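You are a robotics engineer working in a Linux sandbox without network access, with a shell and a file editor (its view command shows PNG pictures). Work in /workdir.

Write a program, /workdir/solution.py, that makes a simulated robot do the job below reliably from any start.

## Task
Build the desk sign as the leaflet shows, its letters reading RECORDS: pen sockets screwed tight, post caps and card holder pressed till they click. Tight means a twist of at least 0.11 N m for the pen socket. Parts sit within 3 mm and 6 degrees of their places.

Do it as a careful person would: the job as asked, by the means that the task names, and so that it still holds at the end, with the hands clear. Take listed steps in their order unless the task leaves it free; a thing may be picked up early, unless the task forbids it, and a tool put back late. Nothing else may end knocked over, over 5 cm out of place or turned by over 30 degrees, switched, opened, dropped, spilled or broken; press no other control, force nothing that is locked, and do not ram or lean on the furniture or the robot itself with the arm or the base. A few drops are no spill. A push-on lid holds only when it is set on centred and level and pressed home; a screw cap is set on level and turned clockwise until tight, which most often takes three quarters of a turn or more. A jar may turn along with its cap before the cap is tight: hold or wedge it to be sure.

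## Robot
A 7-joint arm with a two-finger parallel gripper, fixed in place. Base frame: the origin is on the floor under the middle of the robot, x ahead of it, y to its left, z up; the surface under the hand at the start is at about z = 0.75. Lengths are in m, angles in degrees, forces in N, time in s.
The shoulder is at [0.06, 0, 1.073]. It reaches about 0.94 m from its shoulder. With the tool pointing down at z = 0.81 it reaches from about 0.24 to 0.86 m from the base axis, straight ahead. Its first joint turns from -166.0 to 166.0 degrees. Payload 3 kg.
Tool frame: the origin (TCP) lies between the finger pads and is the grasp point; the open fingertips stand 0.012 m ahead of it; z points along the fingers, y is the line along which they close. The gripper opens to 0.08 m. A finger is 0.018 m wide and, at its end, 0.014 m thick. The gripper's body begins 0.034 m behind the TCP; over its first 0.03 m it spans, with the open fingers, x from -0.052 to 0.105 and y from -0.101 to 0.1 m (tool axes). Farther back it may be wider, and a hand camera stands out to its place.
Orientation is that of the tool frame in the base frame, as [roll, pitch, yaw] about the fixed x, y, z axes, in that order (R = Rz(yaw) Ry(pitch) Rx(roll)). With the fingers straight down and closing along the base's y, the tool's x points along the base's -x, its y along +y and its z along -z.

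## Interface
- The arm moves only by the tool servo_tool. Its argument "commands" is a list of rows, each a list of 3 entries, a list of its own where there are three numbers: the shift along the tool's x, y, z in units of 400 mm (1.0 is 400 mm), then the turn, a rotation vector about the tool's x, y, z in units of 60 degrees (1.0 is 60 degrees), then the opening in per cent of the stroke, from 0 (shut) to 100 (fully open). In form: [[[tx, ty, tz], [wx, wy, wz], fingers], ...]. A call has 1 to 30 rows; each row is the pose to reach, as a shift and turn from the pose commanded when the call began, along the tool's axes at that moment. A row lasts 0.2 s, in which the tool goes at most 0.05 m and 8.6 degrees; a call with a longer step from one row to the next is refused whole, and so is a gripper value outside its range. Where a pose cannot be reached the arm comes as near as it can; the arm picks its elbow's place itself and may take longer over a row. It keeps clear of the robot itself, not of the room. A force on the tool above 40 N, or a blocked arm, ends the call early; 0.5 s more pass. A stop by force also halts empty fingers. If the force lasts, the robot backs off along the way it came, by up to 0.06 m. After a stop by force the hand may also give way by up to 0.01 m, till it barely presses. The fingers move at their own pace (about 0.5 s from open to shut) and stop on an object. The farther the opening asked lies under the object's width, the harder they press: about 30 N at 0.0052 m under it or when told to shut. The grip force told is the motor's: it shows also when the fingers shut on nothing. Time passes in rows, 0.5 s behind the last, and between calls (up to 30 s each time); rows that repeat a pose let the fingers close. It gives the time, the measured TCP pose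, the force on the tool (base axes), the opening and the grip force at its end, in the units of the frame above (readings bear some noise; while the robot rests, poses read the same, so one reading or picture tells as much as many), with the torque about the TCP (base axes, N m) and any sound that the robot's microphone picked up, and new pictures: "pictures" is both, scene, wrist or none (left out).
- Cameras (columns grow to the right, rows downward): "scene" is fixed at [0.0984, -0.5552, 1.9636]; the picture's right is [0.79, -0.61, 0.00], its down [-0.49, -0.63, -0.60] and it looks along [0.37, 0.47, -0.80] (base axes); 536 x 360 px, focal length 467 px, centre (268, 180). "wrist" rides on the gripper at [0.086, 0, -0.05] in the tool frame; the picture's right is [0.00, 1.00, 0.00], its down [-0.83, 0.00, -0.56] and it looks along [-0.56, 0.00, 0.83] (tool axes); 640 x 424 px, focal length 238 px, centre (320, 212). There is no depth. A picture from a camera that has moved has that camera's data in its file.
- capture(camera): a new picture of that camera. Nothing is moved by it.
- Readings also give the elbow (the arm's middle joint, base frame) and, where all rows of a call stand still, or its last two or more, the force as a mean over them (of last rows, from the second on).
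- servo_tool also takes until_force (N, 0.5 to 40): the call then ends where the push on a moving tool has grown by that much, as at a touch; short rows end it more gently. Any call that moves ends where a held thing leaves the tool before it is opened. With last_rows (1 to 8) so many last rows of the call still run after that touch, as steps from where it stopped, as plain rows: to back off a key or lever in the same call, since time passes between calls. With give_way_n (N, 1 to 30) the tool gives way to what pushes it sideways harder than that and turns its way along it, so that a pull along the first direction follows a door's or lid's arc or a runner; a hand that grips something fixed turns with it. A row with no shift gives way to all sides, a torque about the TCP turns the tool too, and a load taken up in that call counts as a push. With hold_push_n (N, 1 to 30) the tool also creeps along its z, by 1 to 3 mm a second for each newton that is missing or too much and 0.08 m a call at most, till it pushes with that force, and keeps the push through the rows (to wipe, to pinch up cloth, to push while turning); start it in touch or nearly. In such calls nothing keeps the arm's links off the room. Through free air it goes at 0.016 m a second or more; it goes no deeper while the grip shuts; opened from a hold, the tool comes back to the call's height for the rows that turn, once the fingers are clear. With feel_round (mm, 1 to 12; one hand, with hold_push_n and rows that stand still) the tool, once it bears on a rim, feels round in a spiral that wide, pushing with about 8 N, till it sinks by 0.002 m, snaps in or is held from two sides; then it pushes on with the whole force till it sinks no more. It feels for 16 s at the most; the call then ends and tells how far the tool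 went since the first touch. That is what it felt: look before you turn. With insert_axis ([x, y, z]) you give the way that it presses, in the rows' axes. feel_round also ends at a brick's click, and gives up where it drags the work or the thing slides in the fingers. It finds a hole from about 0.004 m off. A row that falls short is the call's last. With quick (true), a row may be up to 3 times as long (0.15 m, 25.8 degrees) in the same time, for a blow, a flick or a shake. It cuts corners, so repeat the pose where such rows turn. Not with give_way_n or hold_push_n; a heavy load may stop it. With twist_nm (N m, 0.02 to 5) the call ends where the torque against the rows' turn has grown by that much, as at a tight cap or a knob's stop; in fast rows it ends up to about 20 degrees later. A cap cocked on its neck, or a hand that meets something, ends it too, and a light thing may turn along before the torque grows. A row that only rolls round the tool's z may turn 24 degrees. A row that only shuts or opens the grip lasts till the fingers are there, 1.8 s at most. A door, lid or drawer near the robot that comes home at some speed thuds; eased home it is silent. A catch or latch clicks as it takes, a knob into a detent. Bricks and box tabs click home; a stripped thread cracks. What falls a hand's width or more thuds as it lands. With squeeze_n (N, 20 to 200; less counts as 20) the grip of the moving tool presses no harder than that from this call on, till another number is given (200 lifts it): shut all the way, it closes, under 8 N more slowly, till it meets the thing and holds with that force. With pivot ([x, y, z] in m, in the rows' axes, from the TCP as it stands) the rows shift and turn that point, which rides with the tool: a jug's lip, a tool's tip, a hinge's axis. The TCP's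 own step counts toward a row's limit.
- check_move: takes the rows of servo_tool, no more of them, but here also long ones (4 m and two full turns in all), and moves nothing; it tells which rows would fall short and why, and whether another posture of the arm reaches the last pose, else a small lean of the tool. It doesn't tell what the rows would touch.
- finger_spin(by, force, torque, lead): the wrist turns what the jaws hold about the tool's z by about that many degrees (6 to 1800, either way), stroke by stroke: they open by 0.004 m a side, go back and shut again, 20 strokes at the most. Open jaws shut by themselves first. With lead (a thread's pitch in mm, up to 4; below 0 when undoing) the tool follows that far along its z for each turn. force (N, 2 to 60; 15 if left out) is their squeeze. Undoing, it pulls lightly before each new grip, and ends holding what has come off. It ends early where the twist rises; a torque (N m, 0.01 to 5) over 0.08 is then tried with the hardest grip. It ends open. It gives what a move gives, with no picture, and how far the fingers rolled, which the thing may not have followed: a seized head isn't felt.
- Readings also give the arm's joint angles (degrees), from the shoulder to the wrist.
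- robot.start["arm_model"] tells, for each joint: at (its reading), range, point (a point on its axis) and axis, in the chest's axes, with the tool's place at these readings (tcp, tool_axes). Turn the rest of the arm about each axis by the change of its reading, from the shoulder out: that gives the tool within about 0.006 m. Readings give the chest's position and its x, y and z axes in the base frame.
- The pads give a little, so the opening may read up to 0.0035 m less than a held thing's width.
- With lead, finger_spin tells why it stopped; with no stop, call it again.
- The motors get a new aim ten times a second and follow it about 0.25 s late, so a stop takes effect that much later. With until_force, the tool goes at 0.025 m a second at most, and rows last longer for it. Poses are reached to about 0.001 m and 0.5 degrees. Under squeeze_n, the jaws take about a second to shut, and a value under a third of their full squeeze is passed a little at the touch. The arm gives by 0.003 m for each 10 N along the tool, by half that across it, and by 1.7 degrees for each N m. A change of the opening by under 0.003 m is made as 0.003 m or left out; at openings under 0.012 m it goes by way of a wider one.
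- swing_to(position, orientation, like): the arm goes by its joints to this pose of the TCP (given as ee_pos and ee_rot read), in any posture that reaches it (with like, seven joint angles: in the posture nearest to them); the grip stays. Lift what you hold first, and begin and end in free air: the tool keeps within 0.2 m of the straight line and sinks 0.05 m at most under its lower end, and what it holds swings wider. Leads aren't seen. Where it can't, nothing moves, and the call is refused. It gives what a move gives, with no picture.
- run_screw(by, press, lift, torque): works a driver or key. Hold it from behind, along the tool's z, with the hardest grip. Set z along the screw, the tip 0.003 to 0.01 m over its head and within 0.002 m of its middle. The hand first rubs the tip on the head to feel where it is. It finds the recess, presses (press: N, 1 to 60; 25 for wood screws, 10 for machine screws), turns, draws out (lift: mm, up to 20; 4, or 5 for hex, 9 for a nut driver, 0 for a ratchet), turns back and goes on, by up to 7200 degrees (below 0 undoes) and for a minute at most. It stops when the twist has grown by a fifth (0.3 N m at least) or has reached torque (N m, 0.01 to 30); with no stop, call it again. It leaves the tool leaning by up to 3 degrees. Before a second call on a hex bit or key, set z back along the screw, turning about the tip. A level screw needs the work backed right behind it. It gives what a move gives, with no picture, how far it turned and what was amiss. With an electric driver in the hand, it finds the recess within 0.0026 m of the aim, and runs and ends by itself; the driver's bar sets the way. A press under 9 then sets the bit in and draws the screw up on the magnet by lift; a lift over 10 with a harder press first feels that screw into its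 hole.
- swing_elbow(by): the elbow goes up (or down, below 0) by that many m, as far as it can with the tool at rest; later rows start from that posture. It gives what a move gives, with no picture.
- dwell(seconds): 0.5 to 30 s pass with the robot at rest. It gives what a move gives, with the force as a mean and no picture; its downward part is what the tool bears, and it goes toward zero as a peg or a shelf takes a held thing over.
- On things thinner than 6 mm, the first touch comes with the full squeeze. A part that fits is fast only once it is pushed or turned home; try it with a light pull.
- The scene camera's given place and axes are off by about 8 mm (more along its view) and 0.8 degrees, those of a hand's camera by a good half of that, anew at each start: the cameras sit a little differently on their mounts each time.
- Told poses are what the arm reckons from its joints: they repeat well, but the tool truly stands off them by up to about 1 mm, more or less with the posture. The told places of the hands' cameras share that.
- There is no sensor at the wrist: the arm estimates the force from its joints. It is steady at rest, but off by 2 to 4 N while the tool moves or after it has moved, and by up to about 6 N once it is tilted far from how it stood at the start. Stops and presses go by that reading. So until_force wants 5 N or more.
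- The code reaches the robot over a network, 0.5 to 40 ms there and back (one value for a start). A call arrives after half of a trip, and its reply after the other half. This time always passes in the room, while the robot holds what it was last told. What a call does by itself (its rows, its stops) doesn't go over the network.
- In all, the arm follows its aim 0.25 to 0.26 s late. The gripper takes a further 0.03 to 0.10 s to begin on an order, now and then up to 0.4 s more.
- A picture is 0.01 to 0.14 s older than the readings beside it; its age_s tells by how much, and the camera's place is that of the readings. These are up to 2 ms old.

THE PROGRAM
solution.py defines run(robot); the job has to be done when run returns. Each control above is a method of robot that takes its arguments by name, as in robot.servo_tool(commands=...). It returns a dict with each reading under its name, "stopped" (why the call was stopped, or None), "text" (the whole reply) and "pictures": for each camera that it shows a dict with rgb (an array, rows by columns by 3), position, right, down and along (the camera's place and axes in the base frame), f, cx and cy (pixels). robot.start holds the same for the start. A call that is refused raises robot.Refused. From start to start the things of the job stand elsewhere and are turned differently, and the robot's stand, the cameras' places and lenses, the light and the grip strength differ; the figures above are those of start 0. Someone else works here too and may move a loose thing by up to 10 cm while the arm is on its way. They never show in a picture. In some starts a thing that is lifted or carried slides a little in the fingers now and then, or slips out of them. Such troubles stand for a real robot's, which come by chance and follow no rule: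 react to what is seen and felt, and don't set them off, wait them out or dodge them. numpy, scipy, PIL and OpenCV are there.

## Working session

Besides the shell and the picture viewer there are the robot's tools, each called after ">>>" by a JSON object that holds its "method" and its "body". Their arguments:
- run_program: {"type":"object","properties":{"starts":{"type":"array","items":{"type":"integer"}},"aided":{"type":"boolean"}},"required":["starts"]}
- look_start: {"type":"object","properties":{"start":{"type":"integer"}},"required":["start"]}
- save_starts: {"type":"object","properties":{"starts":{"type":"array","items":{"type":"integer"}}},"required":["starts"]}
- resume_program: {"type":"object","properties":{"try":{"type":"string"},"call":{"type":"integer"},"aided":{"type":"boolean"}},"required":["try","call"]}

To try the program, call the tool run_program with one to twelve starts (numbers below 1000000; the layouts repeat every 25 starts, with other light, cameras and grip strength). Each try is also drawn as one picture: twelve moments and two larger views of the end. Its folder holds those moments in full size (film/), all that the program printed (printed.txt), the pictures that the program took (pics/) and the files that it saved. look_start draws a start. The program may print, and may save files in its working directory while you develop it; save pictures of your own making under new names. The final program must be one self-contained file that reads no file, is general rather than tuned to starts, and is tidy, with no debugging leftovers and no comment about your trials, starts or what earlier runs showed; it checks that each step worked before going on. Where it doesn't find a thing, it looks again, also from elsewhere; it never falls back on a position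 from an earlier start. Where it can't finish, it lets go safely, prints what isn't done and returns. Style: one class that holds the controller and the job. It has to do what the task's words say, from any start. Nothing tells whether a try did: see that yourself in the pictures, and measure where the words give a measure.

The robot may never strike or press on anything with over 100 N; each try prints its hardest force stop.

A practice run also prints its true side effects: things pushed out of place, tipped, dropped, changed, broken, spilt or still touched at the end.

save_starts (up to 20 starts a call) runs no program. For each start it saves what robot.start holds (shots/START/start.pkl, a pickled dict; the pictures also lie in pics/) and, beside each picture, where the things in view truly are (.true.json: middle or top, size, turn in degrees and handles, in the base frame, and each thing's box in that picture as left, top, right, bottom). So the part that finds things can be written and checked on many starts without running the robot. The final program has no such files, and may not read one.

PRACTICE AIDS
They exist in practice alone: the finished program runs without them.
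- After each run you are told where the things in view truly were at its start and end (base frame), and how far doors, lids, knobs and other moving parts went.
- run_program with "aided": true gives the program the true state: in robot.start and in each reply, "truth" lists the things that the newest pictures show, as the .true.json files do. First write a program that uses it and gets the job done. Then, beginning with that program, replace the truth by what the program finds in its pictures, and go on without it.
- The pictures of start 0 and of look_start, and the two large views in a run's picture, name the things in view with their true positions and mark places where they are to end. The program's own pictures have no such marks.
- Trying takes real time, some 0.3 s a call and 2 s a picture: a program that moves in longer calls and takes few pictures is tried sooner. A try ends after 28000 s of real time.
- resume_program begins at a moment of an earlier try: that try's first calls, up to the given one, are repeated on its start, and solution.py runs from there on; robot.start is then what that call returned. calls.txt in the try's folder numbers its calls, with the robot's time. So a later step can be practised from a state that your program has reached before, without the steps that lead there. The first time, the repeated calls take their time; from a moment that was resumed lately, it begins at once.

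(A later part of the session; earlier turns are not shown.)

```bash
cd /workdir && cat dev/build.py dev/hook.py dev/x20.py dev/smoke.py; cat src/g_take.py
```

```text
"""build.py [hook files...] [state=RUN:CALL]"""
import sys,glob,pickle,base64
s=''.join(open(f).read() for f in sorted(glob.glob('src/*.py')))
for h in sys.argv[1:]:
    if h.startswith('state='):
        run,n=h[6:].split(':'); d=glob.glob(f'runs/{run}*')[0]; X=pickle.load(open(d+'/calls.pkl','rb'))[2]
        s+='\nOFFSET = %d\n'%(int(n)+(263 if run.startswith('016') else 0))
        s+='\nSTATE = %r\n'%base64.b64encode(X['states'][int(n)]).decode()
    else: s+='\n'+open(h).read()
open('solution.py','w').write(s)
import pickle, time, traceback, functools
LOG, EXTRA, STATE, EXPERIMENT, OFFSET = [], {'trace': [], 'states': {}}, None, None, 0
import io, base64
SHARED = {n: v for n, v in globals().items() if isinstance(v, Record) and n.isupper()}
SHARED.update({'SEAT%d' % k: v for k, v in enumerate(globals().get('SEATS', []))})
class Pick(pickle.Pickler):
    def persistent_id(s, o):
        if isinstance(o, Record): return next((n for n, v in SHARED.items() if v is o), None)
    def reducer_override(s, o):
        return NotImplemented
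class Unpick(pickle.Unpickler):
    def persistent_load(s, n): return SHARED[n]
    def find_class(s, m, n): return Record if n == 'Record' else super().find_class(m, n)
import sys, types
sys.modules.setdefault('rec', types.ModuleType('rec')).Record = Record; Record.__module__ = 'rec'
def freeze(B):
    f = io.BytesIO(); Pick(f).dump({k: v for k, v in vars(B).items() if k not in ('robot', 'reply')}); return f.getvalue()
import builtins
def log(*a): LOG.append(' '.join(map(str, a)))
def print(*a): log('PRINT', *a)
class Spy:
    def __init__(s, robot):
        s.robot, s.start, s.Refused, s.calls, s.pics = robot, robot.start, robot.Refused, [('skip', {}, {'pictures': {}})] * OFFSET, 0
    def __getattr__(s, name):
        def call(**k):
            r = getattr(s.robot, name)(**k)
            slim = {a: b for a, b in r.items() if a != 'pictures'}
            slim['pictures'] = {c: {a: b for a, b in p.items() if a != 'rgb'} for c, p in (r.get('pictures') or {}).items()}
            s.calls.append((name, k, slim))
            o = ' '.join('%s=%s' % (a[:9], b) for a, b in k.items() if a not in ('commands', 'camera', 'insert_axis', 'squeeze_n'))
            extra = {a: b for a, b in r.items() if a not in ('time_s', 'ee_pos', 'ee_rot', 'ft_force', 'torque', 'finger_gap', 'finger_force', 'joint angles', 'elbow', 'chest position', 'chest axes', 'text', 'pictures', 'stopped', 'truth') and not a.startswith(('joints allow', 'stopped in', 'mean force', 'stops so'))}
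            if name not in ('capture', 'swing_elbow') and (o or extra or r.get('stopped')):
                log('     #%d' % len(s.calls), name[:6], o, 'z %.1f' % (r['ee_pos'][2] * 1000 - 750), 'F', r['ft_force'], 'gap %.1f' % (r['finger_gap'] * 1000), (r.get('stopped') or '').replace('stopped in ', '').replace('the force on the tool changed by as much as was asked', 'touch').split(';')[0], extra or '')
            return r
        return call
def brief(T, P):
    U = inverse(P) @ T; e = Rotation.from_matrix(U[:3, :3]).as_euler('xyz', degrees=True)
    return '(%.1f %.1f %.1f | %.1f %.1f %.1f)' % (*U[:3, 3] / MM, *e)
def delta(A, B, c=np.zeros(3), axes=np.eye(3)):
    return '[%.1f %.1f %.1f | %.1f %.1f %.1f]' % (*(place(B, c) - place(A, c)) @ axes / MM, *turn_between(A, B) @ axes)
class Dev(SignBuilder):
    def keep(s): EXTRA['states'][len(s.robot.calls)] = freeze(s)
    def work_on(s, seat):
        s.keep(); log('STEP', s.n(), SEATS.index(seat), seat.kind.name, seat.label); return super().work_on(seat)
    def misfit(s, thing, seat):
        m = super().misfit(thing, seat)
        if m < 3: log('   misfit %.2f' % m)
        return m
    def see_lean(s, pen, seat):
        super().see_lean(pen, seat); s.tr(pen.kind.name, pen.T); log('   LEAN', s.n(), pen.kind.name, np.round(pen.T[:3, 2] @ s.site[:3, :2] * 57.3, 1))
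    def forget(s, thing): log('  FORGET', s.n(), thing.kind.name, brief(thing.T, s.site)); super().forget(thing)
    def adopt(s, *a):
        k = len(s.things); super().adopt(*a)
        if EXTRA.get('surveyed') or STATE:
            for t in s.things[k:]: log('  FOUND', s.n(), t.kind.name, '%.2f' % t.score, brief(t.T, s.site))
    def bring_over(s, *a): s.keep(); log('  OVER', s.n()); r = s.goal = super().bring_over(*a); s.keep(); return r
    def n(s): return '#%d' % len(s.robot.calls)
    def tr(s, name, T): EXTRA['trace'].append((len(s.robot.calls), name, T)); EXTRA.update(mount=s.mount, gains=s.gains, plinth=s.site)
    def survey(s):
        super().survey(); EXTRA['surveyed'] = 1; log('SURVEY', s.n(), 'plinth', np.round(s.site[:3, 3], 4), round(heading(s.site[:3, 0]), 2), ' '.join(f'{t.kind.name[-6:]}:{t.score:.2f}' for t in s.things), 'missing', [k.name for k in PARTS if s.missing(k)])
    def refit(s, thing, view, *a):
        T = thing.T
        try: return super().refit(thing, view, *a)
        finally: s.tr(thing.kind.name, thing.T); log('   refit', s.n(), thing.kind.name, '%.2f' % thing.score, brief(thing.T, s.site), delta(T, thing.T, thing.kind.centre, s.site[:3, :3]), np.round(np.sort(np.max(thing.evidence, 1))[::-1][:2], 1) if len(thing.evidence) > 1 else '')
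    def check_hold(s, view):
        T = s.held.T; super().check_hold(view); s.tr(s.held.kind.name, s.held.T); log('   hold', s.n(), '%.2f' % s.held.score, delta(T, s.held.T, s.held.kind.centre, s.tool[:3, :3]))
    def seat_seen(s, seat, view):
        T = super().seat_seen(seat, view); log('   seat', delta(s.plinth.T @ seat.T, T, axes=s.site[:3, :3])); return T
    def take(s, thing, grip, label=None, **k):
        log('  TAKE', s.n(), thing.kind.name, label, brief(thing.T, s.site), 'tool', brief(thing.T @ grip.T, s.site), 'open %.0f cost %.1f' % (grip.opening / MM, grip.cost), 'rough' if grip.rough else 'aside' if getattr(grip, 'then', 1) else 'home', 'cpu %.0f' % time.process_time())
        super().take(thing, grip, label, **k)
    def slide(s, m):
        log('  SLIDE', s.n(), 'tray' if m.things[0] in s.trays else m.things[0].kind.name, brief(m.things[0].T, s.site), 'by', np.round(m.by @ s.site[:3, :3] / MM), 'tool', brief(m.tool, s.site), 'cost %.1f' % m.cost); super().slide(m)
    def insert(s, seat, *a):
        r = super().insert(seat, *a); log('   inserted', s.n(), delta(s.goal, s.held.T, axes=s.site[:3, :3])); return r
    def follow_up(s, top, views, *a):
        T = top.T; m = super().follow_up(top, views, *a); s.tr('plinth', s.plinth.T); log('   follow', s.n(), 'plinth' if top is s.plinth else 'tray', '%.2f' % m, delta(T, top.T, axes=s.site[:3, :3])); return m
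    def stand_up(s, plate): log('  STANDUP', s.n(), brief(plate.T, s.plinth.T), plate.evidence.ravel().round(1)); super().stand_up(plate)
    def seek(s, kind):
        m = s.missing(kind); super().seek(kind)
        if m: log('  SEEK', s.n(), kind.name, m, '->', s.missing(kind))
def run(robot):
    spy = Spy(robot)
    try:
        if STATE:
            B = Dev.__new__(Dev); vars(B).update(Unpick(io.BytesIO(base64.b64decode(STATE))).load()); B.robot = spy
            vars(B).pop('haze', 0); vars(B).setdefault('drawn', {})
            B.reply = robot.start
            (EXPERIMENT or Dev.build)(B)
        else: (EXPERIMENT or Dev.run)(Dev(spy))
    except BaseException as e:
        log(traceback.format_exc()[-1500:]); log('CRASH', repr(e))
    finally:
        log('calls', len(spy.calls), 'cpu %.0f' % time.process_time())
        builtins.print('; '.join([l[:100].replace('PRINT ', '') for l, m in zip(LOG, [0] + LOG) if l.startswith(('PRINT', 'Traceb', 'calls', 'CRASH'))][-6:]))
        open('log.txt', 'w').write('\n'.join(LOG) + '\n')
        if type(robot).__name__ != 'Replay': pickle.dump((robot.start, spy.calls, EXTRA), open('calls.pkl', 'wb'))
def set_fingers(s, opening, **k):
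    if s.opening == TIP_OPENING: s.snap(); log('  SNAP', s.n())
    SignBuilder.set_fingers(s, opening, **k)
Dev.set_fingers = set_fingers
def EXPERIMENT(B):
    for _ in range(8):
        seat = B.open_seats()[0]
        if seat.kind is not PLATE: break
        B.attempt(B.work_on, seat)
"""smoke.py LAYOUT...: the whole job on a kinematic stand-in, with sight taken for granted."""
_n5=__name__; __name__='y'
exec(open('dev/t7.py').read()); __name__=_n5
real=dict(sighted=sighted,fit=fit,best_start=best_start); count=[0]
def sighted(shape,T,*a):
    count[0]+=1
    if count[0]%7==0: real['sighted'](shape,T,*a)
    return T,.7+.2*(count[0]%5>0)+np.float64(0)
def fit(shape,T,*a,**k): return T,np.float64(.9)
def best_start(shape,poses,views,blockers,shifts,*a): return poses[len(poses)//2],real['best_start'](shape,poses[:1],views,blockers,shifts[:3],*a)[1]
def read(*a): pass
def turn_right_way(*a): return 9,False
class Smoke(Dev):
    def keep(s): pass
    def choose_letter(s,loose,seat): return s.last if s.last in loose else loose[0]
    def look_again(s,t): pass
    def seek(s,kind):
        for t in s.lost[::-1]:
            if s.missing(t.kind) and t not in s.things: s.things.append(t)
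    def review(s,views): pass
    def see_lean(s,pen,seat):
        super().see_lean(pen,seat); pen.T=s.plinth.T@seat.T@turn('x',5 if s.tried[seat]<2 else 1)
    def take(s,t,g,label=None): s.robot.width=g.opening-PLAY if not g.rough else min(f.width for f in t.kind.faces); super().take(t,g,label)
    def slide(s,m): s.robot.width=0; super().slide(m)
    def creep(s,goal,force=7,*a,**k):
        if force==5: super().creep(shifted(goal,6*MM*UP),force,*a,**k); return True
        if force==6: super().creep(shifted(goal,12*MM*UP),force,*a,**k); return True
        if sys._getframe(1).f_code.co_name=='insert': super().creep(shifted(goal,6*MM*UP),force,*a,**k); return True
        return super().creep(goal,force,*a,**k)
for s in map(int,sys.argv[1:]):
    t0=time.time(); B=scene2(s); B.__class__=Smoke; R=make(M,s); R.arm=B.arm; R.q=B.joints; R.T=B.tool; R.calls=[]; R.width=0; R.rows=0; servo=R.servo_tool
    def servo_tool(commands,**k):
        R.calls.append(0); R.rows+=len(commands)+2.5; r=servo(commands,**k); R.gap=r['finger_gap']=max(commands[-1][2]*WIDE/100,R.width if R.gap>=R.width-1e-4 else 0); r['ft_force']=[0,0,0]
        assert M.joint_room(R.arm,R.q)>-4,('JOINTS',np.round(R.q))
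        if k.get('hold_push_n')==30: r['heard']='snap'
        return r
    def spin(**k): R.gap=.03; return {**R.reply(),'ft_force':[0,0,0],'fingers rolled':1400,'stopped':'tight'}
    def elbow(by): R.q=postures(R.arm,[R.T])[0][0]; return {**R.reply(),'ft_force':[0,0,0]}
    R.servo_tool,R.finger_spin,R.swing_elbow=servo_tool,spin,elbow; B.robot=R; B.reply={'ft_force':[0,0,0]}; LOG.clear()
    for t in B.things: t.evidence=t.evidence*0
    B.find_plinth=B.survey=lambda:None
    import builtins; print=lambda *a:log('PRINT',*a)
    try: B.run()
    except Exception: log('PRINT',traceback.format_exc()[-700:])
    print=builtins.print; open(f'/tmp/smoke{s}.txt','w').write('\n'.join(LOG))
    print(s,'%d takes %d slides, %.0f s moving, cpu %.0f:'%(sum('TAKE' in l for l in LOG),sum('SLIDE' in l for l in LOG),R.rows*.2,time.time()-t0),'; '.join(l[6:] for l in LOG if l.startswith('PRINT'))[-900:],flush=True)

# ---------------------------------------------------------------- grips

PLAY = 6 * MM       # by how much the open fingers are at least wider than a part
REGRIP = 3.0        # what it costs to put a part down and take it anew
SLIDE = 5.0         # what it costs to slide a part or a tray to where there is more room
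ASKEW = 6.0         # what a grip costs more that isn't square to the part
PAD = np.array([(x, 0, z) for x in (-7.2, -3.6, 0, 3.6, 7.2) for z in (-6, -2, 2, 6, 10)]) * MM


def grips(kind):
    """The ways to hold a part: the tool's poses in its frame (by twin and grip), widths and costs."""
    if 'grips' not in kind.cache:
        found = []
        for face in kind.faces:
            halves = (inverse(face.frame) @ kind.twins @ face.frame)[:, 1, 1]
            flips = (0,) if halves.min() < -0.99 else (0, 180)
            for height, back, angle, flip in itertools.product(face.heights, (0, 4, 8, 12), range(0, 360, 15), flips):
                T = at(z=height) @ turn('y', angle) @ turn('z', flip) @ at(z=-back)
                x, _, z = place(T, PAD).T / MM
                touching = (np.abs(x) < face.breadth / 2) & (z > face.low) & (z < face.high)
                share, T = touching.mean() / min(face.breadth / 14, 1), face.frame @ T
                if share > 0.35:
                    lever = norm(T[:3, 3] - kind.centre) / 0.05
                    cost = face.cost + 3 * max(1 - share, 0) ** 2 + lever ** 2 + back / 100
                    found.append((T, face.width, cost, PAD[touching].mean(0)))
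        T, width, cost, touch = map(np.array, zip(*found))
        free = clearance(moved_boxes(T, HAND_BODY), kind.boxes, 5 * MM) >= 5 * MM
        kind.cache['grips'] = Record(T=kind.twins[:, None] @ T[free], width=width[free], cost=cost[free], touch=touch[free])
    return kind.cache['grips']


def tilt_of(tools):
    return np.degrees(np.arccos(np.clip(-tools[..., 2, 2], -1, 1)))


def slant_cost(tools, most_tilt=65, most_lean=0.05):
    """What it costs that the fingers don't point down and don't close level."""
    tilt, lean = tilt_of(tools), np.abs(tools[..., 2, 1])
    return np.where((tilt < most_tilt) & (lean < lean.min() + most_lean), (tilt / 45) ** 2 + 10 * lean ** 2, np.inf)


def way_out(tools):
    """The direction, as near to up as may be, in which the open fingers slide off a part."""
    return unit(UP - tools[..., 2:3, 1] * tools[..., :3, 1])


def tightness(tools, opening, world, wanted=4 * MM, least=0.5 * MM):
    """What each pose of the hand costs for want of room; where it would touch, there is no end to it."""
    cost, roomy = np.full(len(tools), np.inf), wanted + 11 * MM
    fingers = clearance(moved_boxes(tools, finger_boxes(opening)), world, wanted)
    free = np.flatnonzero(fingers > least)
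    body = clearance(moved_boxes(tools[free], HAND_BODY), world, roomy)
    leaning = np.abs(tools[free, 2, 1]) > 0.05
    for back in (0.015, 0.03, 0.05):
        higher = tools[free[leaning]]
        higher[:, :3, 3] += back * way_out(higher)
        body[leaning] = np.minimum(body[leaning], clearance(moved_boxes(higher, HAND_BODY), world, roomy))
    cost[free] = np.where(body > least + MM, 4 * (1 - fingers[free] / wanted) ** 2 + 4 * (1 - body / roomy) ** 2, np.inf)
    return cost


def steady_sides(kind):
    """The sides on which a part rests safely, with what each grip costs to take it from there and to put it there.

    To be put there it may also be let go at a lean, from which it drops flat.
    """
    if 'sides' not in kind.cache:
        kind.cache['sides'] = []
        for side in SIDES:
            size = np.ptp(corners(moved_boxes(side, kind.boxes)), axis=0)
            if min(size[:2]) > 0.13 * size[2]:
                leans = [('x', 0)] + [(axis, angle) for axis, foot in zip('yx', size) for angle in (15, -15, 30, -30)
                                      if abs(angle) < 0.55 * heading([size[2], foot])]
                poses = np.array([set_down(kind, turn(*lean) @ side, np.zeros(3)) for lean in leans])
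                risks = np.array([abs(angle) / 8 for _, angle in leans])
                tools = poses[:, None, None] @ grips(kind).T
                cost = slant_cost(tools) + risks[:, None, None]
                cost[np.isfinite(cost)] += tightness(tools[np.isfinite(cost)], WIDE / 2, SURROUNDINGS[:1])
                kind.cache['sides'].append(Record(T=poses[0], poses=poses, risks=risks, take=cost[0], put=cost.min((0, 1))))
    return kind.cache['sides']


def ways_home(kind, seating, direct):
    """For each grip, what it costs from there to the seat and the rest on the way, if one is needed.

    A rest is a side to lay the part on, with the next grip and the cost from there. All are given, too.
    """
    options = grips(kind)
    to_go, then = seating + options.cost, np.full(len(seating), None)
    for last in (False, False, False, True):
        again = [side.take + to_go for side in steady_sides(kind)]
        stops = [Record(side=side, grip=options.T.reshape(-1, 4, 4)[cost.argmin()], cost=REGRIP + cost.min())
                 for side, cost in zip(steady_sides(kind), again)]
        if last and not direct:
            to_go = np.full(len(seating), np.inf)
        for stop in stops:
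            total = options.cost + stop.side.put + stop.cost
            then[total < to_go] = stop
            to_go = np.minimum(to_go, total)
    return to_go, then, stops


def lay_down(thing, side):
    """The best way to let the held thing go on a side: its cost, its pose then, and its pose at rest."""
    poses = side.poses[:, None] @ thing.kind.twins
    tools = (poses @ inverse(thing.in_hand)).reshape(-1, 4, 4)
    cost = (tilt_of(tools) / 45) ** 2 + 30 * tools[:, 2, 1] ** 2 + np.repeat(side.risks, poses.shape[1])
    cost += np.minimum(tightness(tools, WIDE / 2, SURROUNDINGS[:1], least=-2 * MM), 50)
    lean, twin = np.unravel_index(cost.argmin(), poses.shape[:2])
    return cost.min(), poses[lean, twin], poses[0, twin]


def rough_grips(thing, count=25000):
    """Grips that are askew to a loose thing, which turns into them or is caught by its corners.

    Gives the hand's poses, the openings and the costs.
    """
    options, chance = grips(thing.kind), np.random.default_rng(0)
    tools = thing.T @ options.T
    cost = slant_cost(tools, 65, 0.4) + options.cost
    odds = np.exp(-cost.ravel() / 3)
    twin, grip = np.unravel_index(chance.choice(odds.size, count, p=odds / odds.sum()), cost.shape)
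    tools = tools[twin, grip]
    pivot = tools[:, :3, 3] + np.einsum('nij,nj->ni', tools[:, :3, :3], options.touch[grip])
    lever = norm((pivot - middle(thing))[:, :2])
    skew, tilt, lean, sink = chance.uniform(-1, 1, (4, count, 1))
    skew = np.radians(skew * (50 - 0.5 * lever[:, None] / MM))
    R = (Rotation.from_rotvec(skew * UP) * Rotation.from_rotvec(0.13 * tilt * tools[:, :3, 1] + 0.1 * lean * tools[:, :3, 0]))
    tools[:, :3, 3] = pivot + R.apply(tools[:, :3, 3] - pivot + 2 * MM * sink * tools[:, :3, 2])
    tools[:, :3, :3] = R.as_matrix() @ tools[:, :3, :3]
    skew, foot = np.abs(skew[:, 0]), (22 + 25 * np.sin(np.radians(tilt_of(tools)))) * MM
    whole = 2 * np.abs(np.einsum('nkj,nj->nk', corners(boxes_of(thing)) - tools[:, None, :3, 3], tools[:, :3, 1])).max(1)
    opening = np.minimum(whole, (options.width[grip] + foot * np.sin(skew)) / np.cos(skew)) + PLAY
    some = opening < WIDE
    return tools[some], opening[some], (cost[twin, grip] + (skew / 0.5) ** 2 * (1 + lever / (8 * MM)))[some]


def bearing_on(points, tilts):
    """Poses of the hand in which the lowest edge of the fingertips lies on one of the points."""
    tools = np.array([hand((0, 0, 0), yaw, tilt) @ at(-9 * np.sign(tilt), 0, -FINGERTIP / MM)
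                      for yaw in range(0, 360, 15) for tilt in tilts])
    return np.vstack([shifted(tools, point) for point in points])


def sliding_holds(thing):
    """Poses of the hand to slide a part by: each lot with its costs, its directions and whether it rakes.

    The fingertips bear on the part's top or, across the axis of one that would roll, rake it from behind.
    """
    boxes, axis = boxes_of(thing), thing.T[:3, 2]
    height = np.ptp(corners(boxes)[:, 2])
    lies, tilts = abs(axis[2]) < 0.5, range(-55, 56, 5) if height < 40 * MM else [0]
    spine = middle(thing) + np.outer(np.arange(-16, 17, 8) * MM if lies else [0], axis * [1, 1, 0])
    poses = bearing_on(spine + height / 2 * UP, tilts)
    if not (thing.kind.round and lies):
        ways = (thing.T @ SIDES[np.abs(thing.T[2, :3] @ SIDES[:, :3, 2].T).argmax()] @ spins(30))[:, :3, 0]
        yield poses, (tilt_of(poses) / 20) ** 4, unit(ways * [1, 1, 0]), False      # slanting fingertips skid on a flat top
        return
    yield poses, 3 * (poses[:, :3, 1] @ axis) ** 8, unit(np.outer([1, -1], axis * [1, 1, 0])), False
    for way in unit(np.cross([axis, -axis], UP)):
        poses = bearing_on(np.vstack([spine + high * height * UP - back * MM * way
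                                      for high in (0, 0.22) for back in np.arange(-1, 17, 3) + height / 2 / MM]), tilts)
        poses = poses[np.abs(poses[:, :3, 1] @ axis) > 0.8]
        gaps = clearance(moved_boxes(poses, finger_boxes(0)), boxes, 4 * MM)
        poses = poses[(gaps > 1.5 * MM) & (gaps < 4 * MM)]
        yield poses, 8 * (poses[:, :3, 1] @ way) ** 2, [way], True


def squared_up(thing):
    """A thing's pose; if it is round and lies, rolled so that two of its faces to grip stand upright."""
    if not thing.kind.round or abs(thing.T[2, 2]) > 0.97:
        return thing.T
    return thing.T @ turn('z', wrap(24 * heading(thing.T[2, :2])) / 24)


# A plate that lies flat is taken by its long edges and let go over the plinth's left edge. Its foot sinks into the
# gap to the tray, which keeps it from sliding while one finger tips it up and both then close on its faces.

def tipped(angle):
    """The plate's pose, from its upright one, when it is tipped forward by an angle."""
    return at(0, -2.5) @ turn('x', angle) @ at(0, 2.5)


def plate_grip(height):
    return at(-21, 0, height) @ turn('y', 180)


EDGE_GRIPS = np.array([at(x, 0, 30) @ turn('x', 90) @ twin @ at(z=-10.7) for x in (0, -15, 15, -30, 30) for twin in spins(180)])
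LEDGE = at(-194, 0, PLINTH_TOP, 90) @ tipped(90)
IN_GAP = np.array([at(-162 - PLINTH_TOP * np.tan(np.radians(angle)), 0, 0, 90) @ tipped(angle) for angle in range(40, 66, 2)])
GAP_ROOM = np.vstack([box((-200, -125), (-92, 92), (0, 60)), box((-240, -110), (-48, 48), (0, 60))])
TIP_OPENING = 45 * MM


def tipping(T, lowest):
    """The hand's path to tip up a plate that leans in the pose T; the fingertips keep above the lowest height."""
    lean = np.degrees(np.arcsin(T[2, 1]))
    path = np.array([T @ tipped(angle - lean) @ at(0, -2.5, 60) @ turn('x', -angle) @ at(0, TIP_OPENING / 2 / MM) @ plate_grip(0)
                     for angle in np.linspace(lean, 20, 20)])
    path[:, 2, 3] += max(lowest + FINGERTIP - path[0, 2, 3], 0) * (1 - np.linspace(0, 1, 20) ** 3)
    return path


# ---------------------------------------------------------------- the leaflet's steps

def make_seat(kind, T, depth, how='insert', hosts=(), label=' ', most_tilt=32):
    """A part's pose on the plinth, how deep it goes in (mm), and the seats of the parts that take it."""
    return Record(kind=kind, T=T, depth=depth * MM, how=how, hosts=hosts, label=label, most_tilt=most_tilt)


SOCKET_SEATS = [make_seat(SOCKET, at(*stud, PLINTH_TOP), 9, 'screw', most_tilt=1) for stud in STUDS]
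POST_SEATS = [make_seat(POST, at(*hole, 8, yaw), 16) for hole, yaw in zip(POST_HOLES, (0, 180))]
CARD_SEAT = make_seat(HOLDER, at(*HOLDER_SEAT, 16), 8, 'press')
SEATS = [
    *SOCKET_SEATS, *POST_SEATS, make_seat(PLATE, at(0, 58, 24), 72, hosts=POST_SEATS),
    *(make_seat(CAP, at(*hole, 88), 8, 'press', [post]) for hole, post in zip(POST_HOLES, POST_SEATS)),
    CARD_SEAT, make_seat(INKPOT, at(*INKPOT_SEAT, 16), 8), make_seat(POT, at(*POT_SEAT, 16), 8),
    make_seat(PACK, at(*HOLDER_SEAT, 28), 22, hosts=[CARD_SEAT]),
    *(make_seat(LETTER, at(*slot, 14), 10, label=letter) for slot, letter in zip(SLOTS, WORD)),
    *(make_seat(pen, at(*stud, 38), 34, hosts=[socket], most_tilt=95)
      for pen, stud, socket in zip((RED_PEN, BLUE_PEN), STUDS, SOCKET_SEATS))]
```

```bash
cd /workdir && cat src/h_motion.py src/i_look.py
```

```text
# ---------------------------------------------------------------- the controller and the job

TOUR = [((0, -170), (0, -230)), ((-230, -130), (-200, -230)), ((-380, -90), (-400, -200)), ((-380, 80), (-410, 0)),
        ((-380, 170), (-390, 180)), ((-280, 170), (-280, 170)), ((-260, 50), (-230, -10)), ((260, 50), (230, -10)),
        ((280, 190), (270, 180)), ((380, 190), (380, 190)), ((380, 60), (410, 0)), ((380, -90), (400, -190)),
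        ((230, -110), (200, -200))]     # seen from the plinth (mm): where the camera looks, and from where
SAG = 25 * MM       # how far a carried part may have slid down in the fingers unnoticed


class Trouble(Exception):
    """A step did not go as it should."""


class SignBuilder:
    def __init__(self, robot):
        self.robot = robot
        self.arm = arm_model(robot.start)
        self.opening = WIDE                 # what the fingers were last told
        self.mount = np.eye(4)              # the camera's true pose, from its told one
        self.site = None                    # where the plinth stood at first
        self.plinth, self.trays = None, []
        self.drawn = {}                     # the trays that were drawn forward, with where they stood
        self.fixtures = []                  # plinth, trays and leaflet
        self.things = []                    # the parts, as far as they are found
        self.held = None
        self.seated = {}                    # by seat, the parts that are home
        self.tried = Counter()              # by seat, how often a part was brought to it
        self.fastened = set()               # the seats where a part was screwed tight or clicked
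        self.lost = []                      # the parts that weren't where they seemed to be
        self.failed = []                    # the poses of the hand in which it failed to take a part
        self.last = None                    # the part that was handled last
        self.slack = 0.0                    # how much of the margin round things is given up in a tight place
        self.clicked = False
        self.chance = np.random.default_rng(0)
        self.gains = np.ones(3)             # what makes the camera's colours true
        self.note(robot.start)

    # ------------------------------------------------------------ moving

    def note(self, reply):
        self.reply, self.gap = reply, reply['finger_gap']
        self.joints = np.array(reply['joint angles'])
        self.clicked |= any(sound in str(reply.get('heard')) for sound in ('click', 'snap'))
        self.tool = pose(reply['ee_pos'], Rotation.from_euler('xyz', reply['ee_rot'], degrees=True).as_matrix())
        if self.held:
            self.held.T = self.tool @ self.held.in_hand

    def send(self, poses, **options):
        """One call that takes the hand through the poses; gives why it stopped early, if so."""
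        steps = inverse(self.tool) @ np.array(poses)
        turns = Rotation.from_matrix(steps[:, :3, :3]).as_rotvec(degrees=True)
        rows = [[(step[:3, 3] / 0.4).tolist(), (angle / 60).tolist(), float(100 * self.opening / WIDE)]
                for step, angle in zip(steps, turns)]
        self.note(self.robot.servo_tool(commands=rows, **options))
        if self.held and self.gap < max(self.held.width - 4.5 * MM, 1 * MM):
            thing, self.held = self.held, None
            self.forget(thing)
            raise Trouble(f'the {thing.kind.name} slipped out')
        return self.reply['stopped']

    def settle(self, goal, within, tries=2):
        """Takes up what the hand is off its goal."""
        for _ in range(tries):
            if not same_pose(goal, self.tool, within / MM, within / MM / 2):
                self.send([*waypoints(self.tool, goal), goal])

    def follow_path(self, path):
        for k in range(0, len(path), 22):
            some = path[k:k + 22]
            if self.send([*some, some[-1]]):
                raise Trouble(f"the arm was {self.reply['stopped']}")
            if norm((some[-1] - self.tool)[:3, 3]) > 15 * MM:
                raise Trouble('the arm fell short')

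    def creep(self, goal, force=7, stride=1.5 * MM, **options):
        """Goes slowly to the goal; tells whether it met something on the way."""
        path = waypoints(self.tool, goal, stride=stride, swing=1.0)
        return any(self.send(path[k:k + 30], until_force=force, **options) for k in range(0, len(path), 30))

    def ease_off(self):
        """Takes back the push with which the hand bears down."""
        if self.reply['ft_force'][2] > 4:
            self.send([shifted(self.tool, 0.45 * MM * self.reply['ft_force'][2] * UP)] * 2)

    def rise(self, by, stride=0.02):
        self.ease_off()
        self.follow_path(waypoints(self.tool, shifted(self.tool, by * UP), stride=stride))

    def blockers(self, *left_out):
        """The boxes of everything that stands on the desk or is in the hand."""
        things = [thing for thing in self.fixtures + self.things if thing not in left_out]
        return np.vstack([moved_boxes(self.site, SURROUNDINGS[1:]), boxes_of(*things)])

    def world(self, *left_out):
        """The boxes that the hand has to keep clear of: also under the caps, and where a lost part was."""
        eaves = [moved_boxes(thing.T, block(25, 25, -64, 0)) for thing in self.seated.values() if thing.kind is CAP]
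        ghosts = [thing for kind in filter(self.missing, PARTS)
                  for thing in [thing for thing in self.lost if thing.kind is kind][-self.missing(kind):]]
        boxes = np.vstack([self.blockers(self.held, *left_out), boxes_of(*ghosts), *eaves])
        boxes[:, 3, :3] = np.maximum(boxes[:, 3, :3] - self.slack, 2.5 * MM)
        return np.vstack([moved_boxes(self.site, SURROUNDINGS[:1]), boxes])

    def haze(self, less=0):
        """The layer over the desk in which parts that aren't found may stand."""
        height = max([70] + [kind.size[2] / MM + 30 for kind in filter(self.missing, PARTS)])
        return block(3000, 3000, 0, height - less, self.site)

    def load_boxes(self):
        return moved_boxes(self.held.in_hand, self.held.kind.boxes) if self.held else NO_BOXES

    def movers(self):
        """The boxes of the hand and of what it holds, in the tool's frame."""
        return np.vstack([HAND_BODY, finger_boxes(max(self.gap, self.opening)), self.load_boxes()])

    def crossings(self, goal):
        """The stops on the ways across to a goal: level ones from low to high, then ones that draw a stretched arm in."""
        ends = (self.tool, goal)
        for height in max(goal[2, 3], self.tool[2, 3]) + np.array([0, 1, 2, 3, 4, 5, 6, 8, 10, 13, 16, 20]) * 0.015:
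            a, b = (shifted(T, (height - T[2, 3]) * UP) for T in ends)
            yield [a, b]
            yield [a, *(hand(T[:3, 3], yaw_and_lean(T)[0]) for T in (a, b)), b]
        for lifts, height in itertools.product(itertools.product((0.09, 0.04, 0), repeat=2), (0.2, 0.3)):
            a, b = (shifted(T, lift * UP) for T, lift in zip(ends, lifts))
            drawn_in = [T[:2, 3] * min(0.7 / norm(T[:2, 3]), 1) for T in ends]
            yield [a, *(hand([*p, DESK + height], yaw_and_lean(T)[0]) for p, T in zip(drawn_in, ends)), b]

    def route(self, goal):
        """The first way up and across that is clear and within the joints' range; it ends over the goal."""
        world, movers, haze, sagged = self.world(), self.movers(), NO_BOXES, NO_BOXES
        if norm((goal - self.tool)[:2, 3]) > 0.12:
            haze, sagged = self.haze(), moved_boxes(pose(-SAG * self.tool[2, :3]), self.load_boxes())
        for stops, long_way in itertools.product(self.crossings(goal), (False, True)):
            legs = [(p, q, 2 * k == len(stops)) for k, (p, q) in enumerate(zip([self.tool, *stops], stops))]
            if all(clearance(moved_boxes(waypoints(p, q, long_way and main, 0.015), np.vstack([movers, sagged]) if main else movers),
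                             np.vstack([world, haze]) if main else world, 8 * MM).min() >= 8 * MM for p, q, main in legs[1:]):
                path = [T for p, q, main in legs if not np.allclose(p, q, atol=1e-4) for T in waypoints(p, q, long_way and main)]
                trail, miss = follow(self.arm, [self.joints], np.array([*path, *waypoints(stops[-1], goal)])[:, None])
                room = joint_room(self.arm, np.vstack([self.joints, trail[:, 0]]))
                if miss < 0.003 and room.min() >= min(0, room[0] - 0.5) and arm_clearance(self.arm, trail[:, 0], world).min() > 0:
                    return path
        return None

    def raise_elbow(self):
        """Brings the elbow back up where it has drifted aside."""
        upright = postures(self.arm, [self.tool])[0]
        sunk = forward(self.arm, upright)[2][0, 3, 2] - forward(self.arm, self.joints[None])[2][0, 3, 2]
        if sunk > 0.015:
            self.note(self.robot.swing_elbow(by=float(sunk)))

    def regroup(self):
        """Takes the hand to the front of the desk, and the arm into its usual posture if it has turned over."""
        if abs(self.joints[2]) > 90:
            shoulder = self.arm.points[0]
            high = hand(shoulder + 0.53 * unit((self.tool[:3, 3] - shoulder) * [1, 1, 0]), yaw_and_lean(self.tool)[0])
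            self.follow_path(self.route(high) or [])
            if norm((high - self.tool)[:2, 3]) < 15 * MM:
                self.note(self.robot.swing_to(position=self.reply['ee_pos'], orientation=self.reply['ee_rot'],
                                              like=postures(self.arm, [self.tool])[0][0].tolist()))
        self.follow_path(self.route(self.site @ hand((0, -0.2, 0.25), 90)) or [])
        self.raise_elbow()

    def travel(self, goal, within=2 * MM):
        path = self.route(goal)
        if path is None:
            self.regroup()
            path = self.route(goal)
        if path is None:
            raise Trouble('the arm has no clear way there')
        if norm((goal - self.tool)[:2, 3]) > 0.05 or norm(turn_between(self.tool, goal)) > 20:
            self.follow_path(path)
            self.raise_elbow()
            path = []
        over = path[-1] if path else self.tool
        self.follow_path(path + list(waypoints(over, goal)) * bool(norm((goal - over)[:3, 3]) > 1 * MM))
        self.settle(goal, within)

    def strains(self, tools, opening, world, others, *room):
        """What each pose of the hand costs: in the world and for the joints, then by each of the others."""
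        costs = np.zeros((1 + len(others), len(tools)))
        costs[0], opening = tightness(tools, opening, world, *room), np.broadcast_to(opening, len(tools))
        free = np.flatnonzero(np.isfinite(costs[0]))
        if len(free):
            rough = (tools[free, :3] * [20, 20, 20, 100]).round().reshape(len(free), -1)
            _, some, like = np.unique(rough + 0.0, axis=0, return_index=True, return_inverse=True)
            q, spare = postures(self.arm, tools[free[some]])
            above = follow(self.arm, q, [shifted(tools[free[some]], 0.05 * k * UP) for k in (1, 2)])[0][-1]
            spare = np.minimum(spare, joint_room(self.arm, above))
            costs[0, free] += np.where(spare > 4, 2 * np.maximum(1 - spare / 20, 0) ** 2, np.inf)[like.ravel()]
            for cost, boxes in zip(costs, [world, *others]):
                cost[free] += np.where(arm_clearance(self.arm, q, boxes) > 8 * MM, 0, np.inf)[like.ravel()]
            for cost, boxes in zip(costs[1:], others):
                cost[free] += tightness(tools[free], opening[free], boxes, *room)
        return costs

    def strain(self, tools, opening, world, *room):
        return self.strains(tools, opening, world, [], *room)[0]

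    # ------------------------------------------------------------ looking

    def snap(self):
        view = make_view(self.robot.capture(camera='wrist')['pictures']['wrist'], self.tool, self.gap)
        view.T, view.gains = view.told @ self.mount, self.gains
        return view

    def look_at(self, point, eye, yaw=None, tilt=-15):
        """A picture of the point from the eye, or from as near to it as the hand gets."""
        inward = unit((self.arm.points[0] - eye) * [1, 1, 0])
        moves = np.array([back * inward + up * UP for back in (0, 0.03, 0.06, 0.1, 0.15)
                          for up in (0, 0.025, 0.05, 0.08, 0.12)])
        now = yaw_and_lean(self.tool)[0] if yaw is None else yaw
        angles = np.array(list(itertools.product(range(-180, 180, 15), range(-30, 31, 15))))
        tools = np.tile([hand((0, 0, 0), now + a, b) for a, b in angles], (len(moves), 1, 1, 1))
        tools[..., :3, 3] = eye + moves[:, None] - (tools @ CAMERA)[..., :3, 3]
        sight = unit(np.einsum('mi,maij->maj', point - eye - moves, (tools @ CAMERA)[..., :3, :3]))
        cost = (norm(moves)[:, None] / 0.03 + (norm(sight - unit(np.array([0, -0.15, 1]))) / 0.4) ** 4
                + np.abs(angles[:, 0]) / (120 if yaw is None else 30) + np.abs(angles[:, 1] - tilt) / 30)
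        world = self.world()
        cost += 5 * np.array([hidden(eye + move, point[None], world, -2 * MM) for move in moves])
        order = np.argsort(cost.ravel())[:1500]
        tools, cost = tools.reshape(-1, 4, 4)[order], cost.ravel()[order]
        world = np.vstack([world, self.haze(40)])
        best = (np.inf, None)
        for k in range(0, len(cost), 50):
            if cost[k] < best[0]:
                total = cost[k:k + 50] + self.strain(tools[k:k + 50], WIDE, world, 20 * MM, 10 * MM)
                best = min(best, (total.min(), k + total.argmin()), key=lambda pair: pair[0])
        if best[1] is None:
            raise Trouble('the hand cannot get a look there')
        if not self.held:
            self.opening = WIDE
        self.travel(tools[best[1]], 6 * MM)
        return self.snap()

    def look_near(self, frame, point, eye, **how):
        """As look_at, with the places in mm in some frame."""
        return self.look_at(place(frame, np.array(point) * MM), place(frame, np.array(eye) * MM), **how)

    def find_plinth(self):
        """Finds the plinth, and with it the camera's true place on the hand."""
        picture = self.robot.start['pictures']['scene']
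        for eye in ((0, -100, 270), (0, -160, 330), (0, -60, 240)):
            self.site = site = plinth_site(picture)
            self.fixtures = [make_thing(LEAFLET, site @ at(-10, 120))]
            front = heading(site[:3, 1])
            views = [self.look_near(site, (0, 0, 20), eye, yaw=front, tilt=0)]
            turns = [site @ turn('z', angle) for angle in range(-10, 11)]
            T = best_start(PLINTH, turns, views, NO_BOXES, grid(70, 2), 200)[0]
            T, match = fit(PLINTH, T, views, NO_BOXES, FREE[:3] + FLAT[3:])
            self.site = shifted(T, (DESK - T[2, 3]) * UP)
            if match > 0.5:
                break
            picture = self.robot.capture(camera='scene')['pictures']['scene']
        else:
            raise Trouble('the plinth is not to be seen')
        self.fixtures = [make_thing(LEAFLET, self.site @ at(-10, 140))]
        for eye, yaw, tilt in (((0, -150, 170), 0, 15), ((-90, -50, 200), -70, 0), ((0, -30, 230), 0, -30),
                               ((90, -50, 200), 70, 0), ((20, 20, 220), 150, -15)):
            views.append(self.look_near(self.site, (0, -25, 20), eye, yaw=front + yaw, tilt=tilt))
        self.site, self.mount = fit_mount(PLINTH, self.site, views)
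        self.plinth = make_thing(PLINTH, self.site)
        self.fixtures.append(self.plinth)

    def tour(self, stops, height):
        """Pictures of the desk from the stops that the hand can get to."""
        views = []
        for point, eye in stops:
            try:
                views.append(self.look_near(self.site, (*point, 0), (*eye, height)))
            except Trouble:
                continue
        return views

    def survey(self):
        """Finds the trays, the leaflet and the parts."""
        views, found = self.tour(TOUR, 270), []
        for kind, T in ((LETTER_TRAY, at(-325, 15)), (FITTINGS_TRAY, at(325, 15)), (LEAFLET, at(-10, 152))):
            turns = [self.site @ T @ turn('z', angle) for angle in np.arange(-15, 15.1, 1.5)]
            T = best_start(kind, turns, views, NO_BOXES, grid(36, 3), 60)[0]
            found.append(make_thing(kind, *fit(kind, T, views, NO_BOXES, FLAT, (5, 4, 3, 2, 2))))
        self.trays, self.fixtures = found[:2], found + [self.plinth]
        self.balance(views)
        self.search(views, PARTS)

    def balance(self, views):
        """Takes the camera's colour cast and brightness from the trays and the desk."""
        def colour(points):
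            return np.median(np.vstack([sample(view.rgb, project(view, points)[None])[0][in_sight(view, points, NO_BOXES)]
                                        for view in views]), 0)
        self.gains[:] = WOOD / colour(np.vstack([place(tray.T, grid(100, 20, (TRAY_TOP,))) for tray in self.trays]))
        desk = place(self.site @ at(0, -210), grid(80, 10) * [5, 1, 1])
        self.gains *= min(DESK_SHADE / (self.gains * colour(desk)).mean(), 1)

    def missing(self, kind):
        return kind.count - sum(thing.kind is kind for thing in self.things)

    def adopt(self, guesses, least, views):
        """Takes the best of the guesses for true, as far as such parts are missing; what was wrong before counts less."""
        guesses = list(guesses)
        for thing in guesses:
            thing.worth = thing.score - 0.1 * sum(alike(thing, other) for other in self.lost)
        for thing in sorted(guesses, key=lambda guess: -guess.worth):
            hosts = [self.seated.get(host) for seat in self.tried if seat.kind is thing.kind for host in seat.hosts]
            if (min(thing.score, thing.worth + 0.1) > least and self.missing(thing.kind)
                    and not any(overlap(thing, other) for other in self.things if other not in hosts)):
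                blockers = self.blockers()
                self.things.append(thing)
                for view in views:
                    read(thing, view, blockers)

    def level(self, points, grow=0.0):
        """The height of the desk, tray or plinth at the points."""
        z = np.full(points.shape[:-1], self.site[2, 3])
        for top in self.fixtures:
            if top.kind is not LEAFLET:
                half = top.kind.boxes[0, 3, :3]
                over = (np.abs(place(inverse(top.T), points)[..., :2]) < half[:2] + grow).all(-1)
                z = np.where(over, np.maximum(z, top.T[2, 3] + 2 * half[2]), z)
        return z

    def levels(self, point):
        """The heights on which a part near the point may rest."""
        return sorted({float(self.level(point, grow)) for grow in (-0.015, 0, 0.015)})

    def at_rest(self, thing):
        """Whether a thing could lie so: not sunk into what bears it, and not in the air."""
        boxes = boxes_of(thing)[None]
        solid = [moved_boxes(top.T, LEAFLET.core) for top in self.fixtures if top.kind is LEAFLET]
        return (middle(thing)[2] > self.level(middle(thing)) + 1 * MM and clearance(boxes, self.world(), 5 * MM)[0] < 5 * MM
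                and clearance(boxes, np.vstack([moved_boxes(self.site, SURROUNDINGS[1:]), *solid]), 0)[0] > -8 * MM)

    def search(self, views, kinds):
        """Finds the parts of these kinds that are missing and that the views show."""
        blockers = self.blockers()
        berths = [(kind, self.trays[tray].T @ T) for tray, kind, T in BERTHS]
        berths += [(seat.kind, self.plinth.T @ seat.T) for seat in self.tried if seat not in self.seated]
        self.adopt([refined(kind, T, best_views(views, kind, T, blockers, 5), blockers)
                    for kind, T in berths if kind in kinds and self.missing(kind)], 0.3, views)
        x, y = np.meshgrid(np.arange(-600, 560, 4), np.arange(-400, 360, 4))
        points = place(self.site, np.dstack([x, y, 0 * x]) * MM)
        points[..., 2] = self.level(points)
        blockers, guesses = self.blockers(), []
        for kind in filter(self.missing, kinds):
            spots = itertools.chain(*zip(*(colour_spots(kind, points, height * MM, views, blockers) for height in kind.probes)))
            for count, spot in enumerate(itertools.islice(spots, 20), 1):
                guesses += filter(self.at_rest, guess_at(kind, spot, self.levels(spot), views, blockers))
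                good = {tuple(np.round(middle(g) / 0.02)) for g in guesses if g.kind is kind and g.score > 0.55}
                if count >= self.missing(kind) + 3 and len(good) >= self.missing(kind):
                    break
        self.adopt(guesses, 0.45, views)
        for kind in filter(self.missing, kinds):
            free = [g for g in guesses if g.kind is kind and not any(overlap(g, o) for o in self.things)]
            for guess in sorted(free, key=lambda g: -g.score)[:2]:
                self.adopt(filter(self.at_rest, guess_leaning(kind, middle(guess), views, self.blockers())), 0.45, views)

    def look_round(self, point, radius, height, count):
        """Pictures of a point from several sides."""
        x, y, _ = place(inverse(self.site), point) / MM
        turns = np.radians(-90 + 360 * np.arange(count) / count)
        return self.tour([((x, y), (x + radius * np.cos(a), y + radius * np.sin(a))) for a in turns], height)

    def seek(self, kind):
        """Looks for missing parts: where one was last, then all over the desk, each time from other places."""
        places = [middle(thing) for thing in self.lost if thing.kind is kind]
        for wide in (False, True) if places else (True,):
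            if self.missing(kind):
                stops = TOUR[::-1] + self.chance.uniform(-50, 50, (len(TOUR), 1, 2))
                views = self.tour(stops, 230) if wide else self.look_round(places[-1], 80, 220, 3)
                for top in (self.plinth, *self.trays):
                    self.follow_up(top, views)
                self.review(views)
                self.search(views, PARTS)

    def forget(self, thing):
        self.things.remove(thing)
        self.lost.append(thing)
        self.seated = {seat: other for seat, other in self.seated.items() if other is not thing}

    def review(self, views):
        """Forgets the things that the views should show well and don't."""
        fast = [self.seated.get(seat) for seat in self.fastened]
        for thing in [thing for thing in self.things if thing is not self.held and thing not in fast]:
            kind, blockers = thing.kind, self.blockers(thing)
            some = [view for view in best_views(views, kind, thing.T, blockers, 3) if norm(view.T[:3, 3] - middle(thing)) < 0.35
                    and edges_in_view(kind, thing.T, view, blockers).share > 0.6]
            if len(some) > 1 and fit(kind, thing.T, some, blockers, (1, 1, 1, 2, 2, 2), (3, 2, 2))[1] < 0.25:
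                self.forget(thing)

    def load(self, top):
        """The parts that stand on the plinth or on a tray."""
        return [thing for thing in self.things if thing is not self.held
                and (np.abs(place(inverse(top.T), middle(thing))[:2]) < top.kind.boxes[0, 3, :2]).all()]

    def follow_up(self, top, views, far=True):
        """Fits the plinth or a tray to new pictures, and moves all that stands on it along."""
        load = self.load(top)
        fixed = {thing: seat.T for seat, thing in self.seated.items()} if top is self.plinth else {
            thing: inverse(top.T) @ thing.T for thing in load}
        edges = np.vstack([top.kind.edges[:0]] + [moved_edges(T, thing.kind.edges) for thing, T in fixed.items()])
        shape = make_shape([top.kind.edges, edges[edges[:, 2] > 2 * top.kind.boxes[0, 3, 2]]],
                           [block(1, 1, 0, 1), top.kind.boxes[1:], *(moved_boxes(T, thing.kind.boxes) for thing, T in fixed.items())], True)
        blockers = self.blockers(top, *fixed)
        shown = sorted(((edges_in_view(shape, top.T, view, blockers).X, view) for view in views), key=lambda pair: -len(pair[0]))
        views = [view for points, view in shown[:6] if len(points) > (150 if far else 40)]
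        if not views:
            return 0.0
        T, match = fit(shape, top.T, views, blockers, FLAT, (5, 4, 3, 2, 2))
        for enough, shifts, angles in ((0.8, grid(9, 1), np.arange(-3, 4)), (0.4 * far, grid(105, 3), np.arange(-15, 16, 1.5))):
            if match < enough:
                turns = [spun(top.T, shown[0][0].mean(0), UP, angle) for angle in angles]
                start = best_start(shape, turns, views[:2], blockers, shifts, 150)[0]
                other, better = fit(shape, start, views, blockers, FLAT, (5, 4, 3, 2, 2))
                if better > 1.1 * match:
                    T, match = other, better
        if match > 0.3:
            for thing in load:
                thing.T = T @ inverse(top.T) @ thing.T
            top.T = T
        return match

    def check_plinth(self):
        """Looks at the whole plinth, which may have moved."""
        front = heading(self.plinth.T[:3, 1])
        views = [self.look_near(self.plinth.T, (0, -20, 20), (0, -110, 250), yaw=front, tilt=0)]
        if self.follow_up(self.plinth, views) < 0.35:
            raise Trouble('the plinth is not where it was')

    def refit(self, thing, view, reach=12):
        """Fits a thing that is at rest to one more picture; tells whether it may be there."""
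        kind, blockers = thing.kind, self.blockers(thing)
        turning = (kind.wobble, kind.wobble, 5) if leans_in_hole(kind, thing.T) else (0.01, 0.01, 5)
        if edges_in_view(kind, thing.T, view, blockers).share < 0.25:
            return True
        T, thing.score = sighted(kind, thing.T, view, blockers, (1.5, 1.5, 0.6), turning)
        if thing.score < 0.8:
            angles = np.linspace(-reach, reach, 7) * 0.04 / norm(kind.size) if abs(thing.T[2, 2]) < 0.97 or not kind.round else [0]
            turns, shifts = [spun(thing.T, middle(thing), UP, angle) for angle in angles], grid(reach, 0.75)
            if leans_in_hole(kind, thing.T):
                turns, shifts = leanings(kind, thing.T, 1.3 * reach), grid(1.5, 1.5)
            start = best_start(kind, turns, [view], blockers, shifts, 120)[0]
            other, match = sighted(kind, start, view, blockers, (3, 3, 0.6), turning)
            if match > 1.2 * thing.score + 0.05:
                T, thing.score = other, match
        if thing.score > 0.33:
            thing.T = shifted(T, (thing.T[2, 3] - T[2, 3]) * UP)
            read(thing, view, blockers)
        return thing.score > 0.33

    def make_sure_of(self, thing, view, reach=12):
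        if not self.refit(thing, view, reach):
            self.forget(thing)
            raise Trouble(f'the {thing.kind.name} is not where it was')

    def look_again(self, thing):
        """Finds out from close by which way up a part lies."""
        kind, views, blockers = thing.kind, self.look_round(middle(thing), 70, 160, 3), self.blockers(thing)
        guesses = [refined(kind, thing.T, views, blockers)]
        guesses += filter(self.at_rest, guess_at(kind, middle(thing), self.levels(middle(thing)), views, blockers))
        thing.T = max(guesses, key=lambda guess: guess.score).T

    def inspect(self, thing, sure):
        """Looks at a thing's telling faces, one after the other, till sure() holds."""
        normals = [thing.T[:3, 2], -thing.T[:3, 2]] + [thing.T[:3, 1], -thing.T[:3, 1]] * bool(thing.kind.prints)
        sights = [unit(normal + 0.9 * UP) for normal in normals if normal[2] > -0.5]
        for sight in sorted(sights, key=lambda sight: norm(middle(thing) + 0.15 * sight - self.tool[:3, 3])):
            if sure():
                break
            try:
                view = self.look_at(middle(thing), middle(thing) + 0.15 * sight)
            except Trouble:
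                continue
            self.make_sure_of(thing, view)
```

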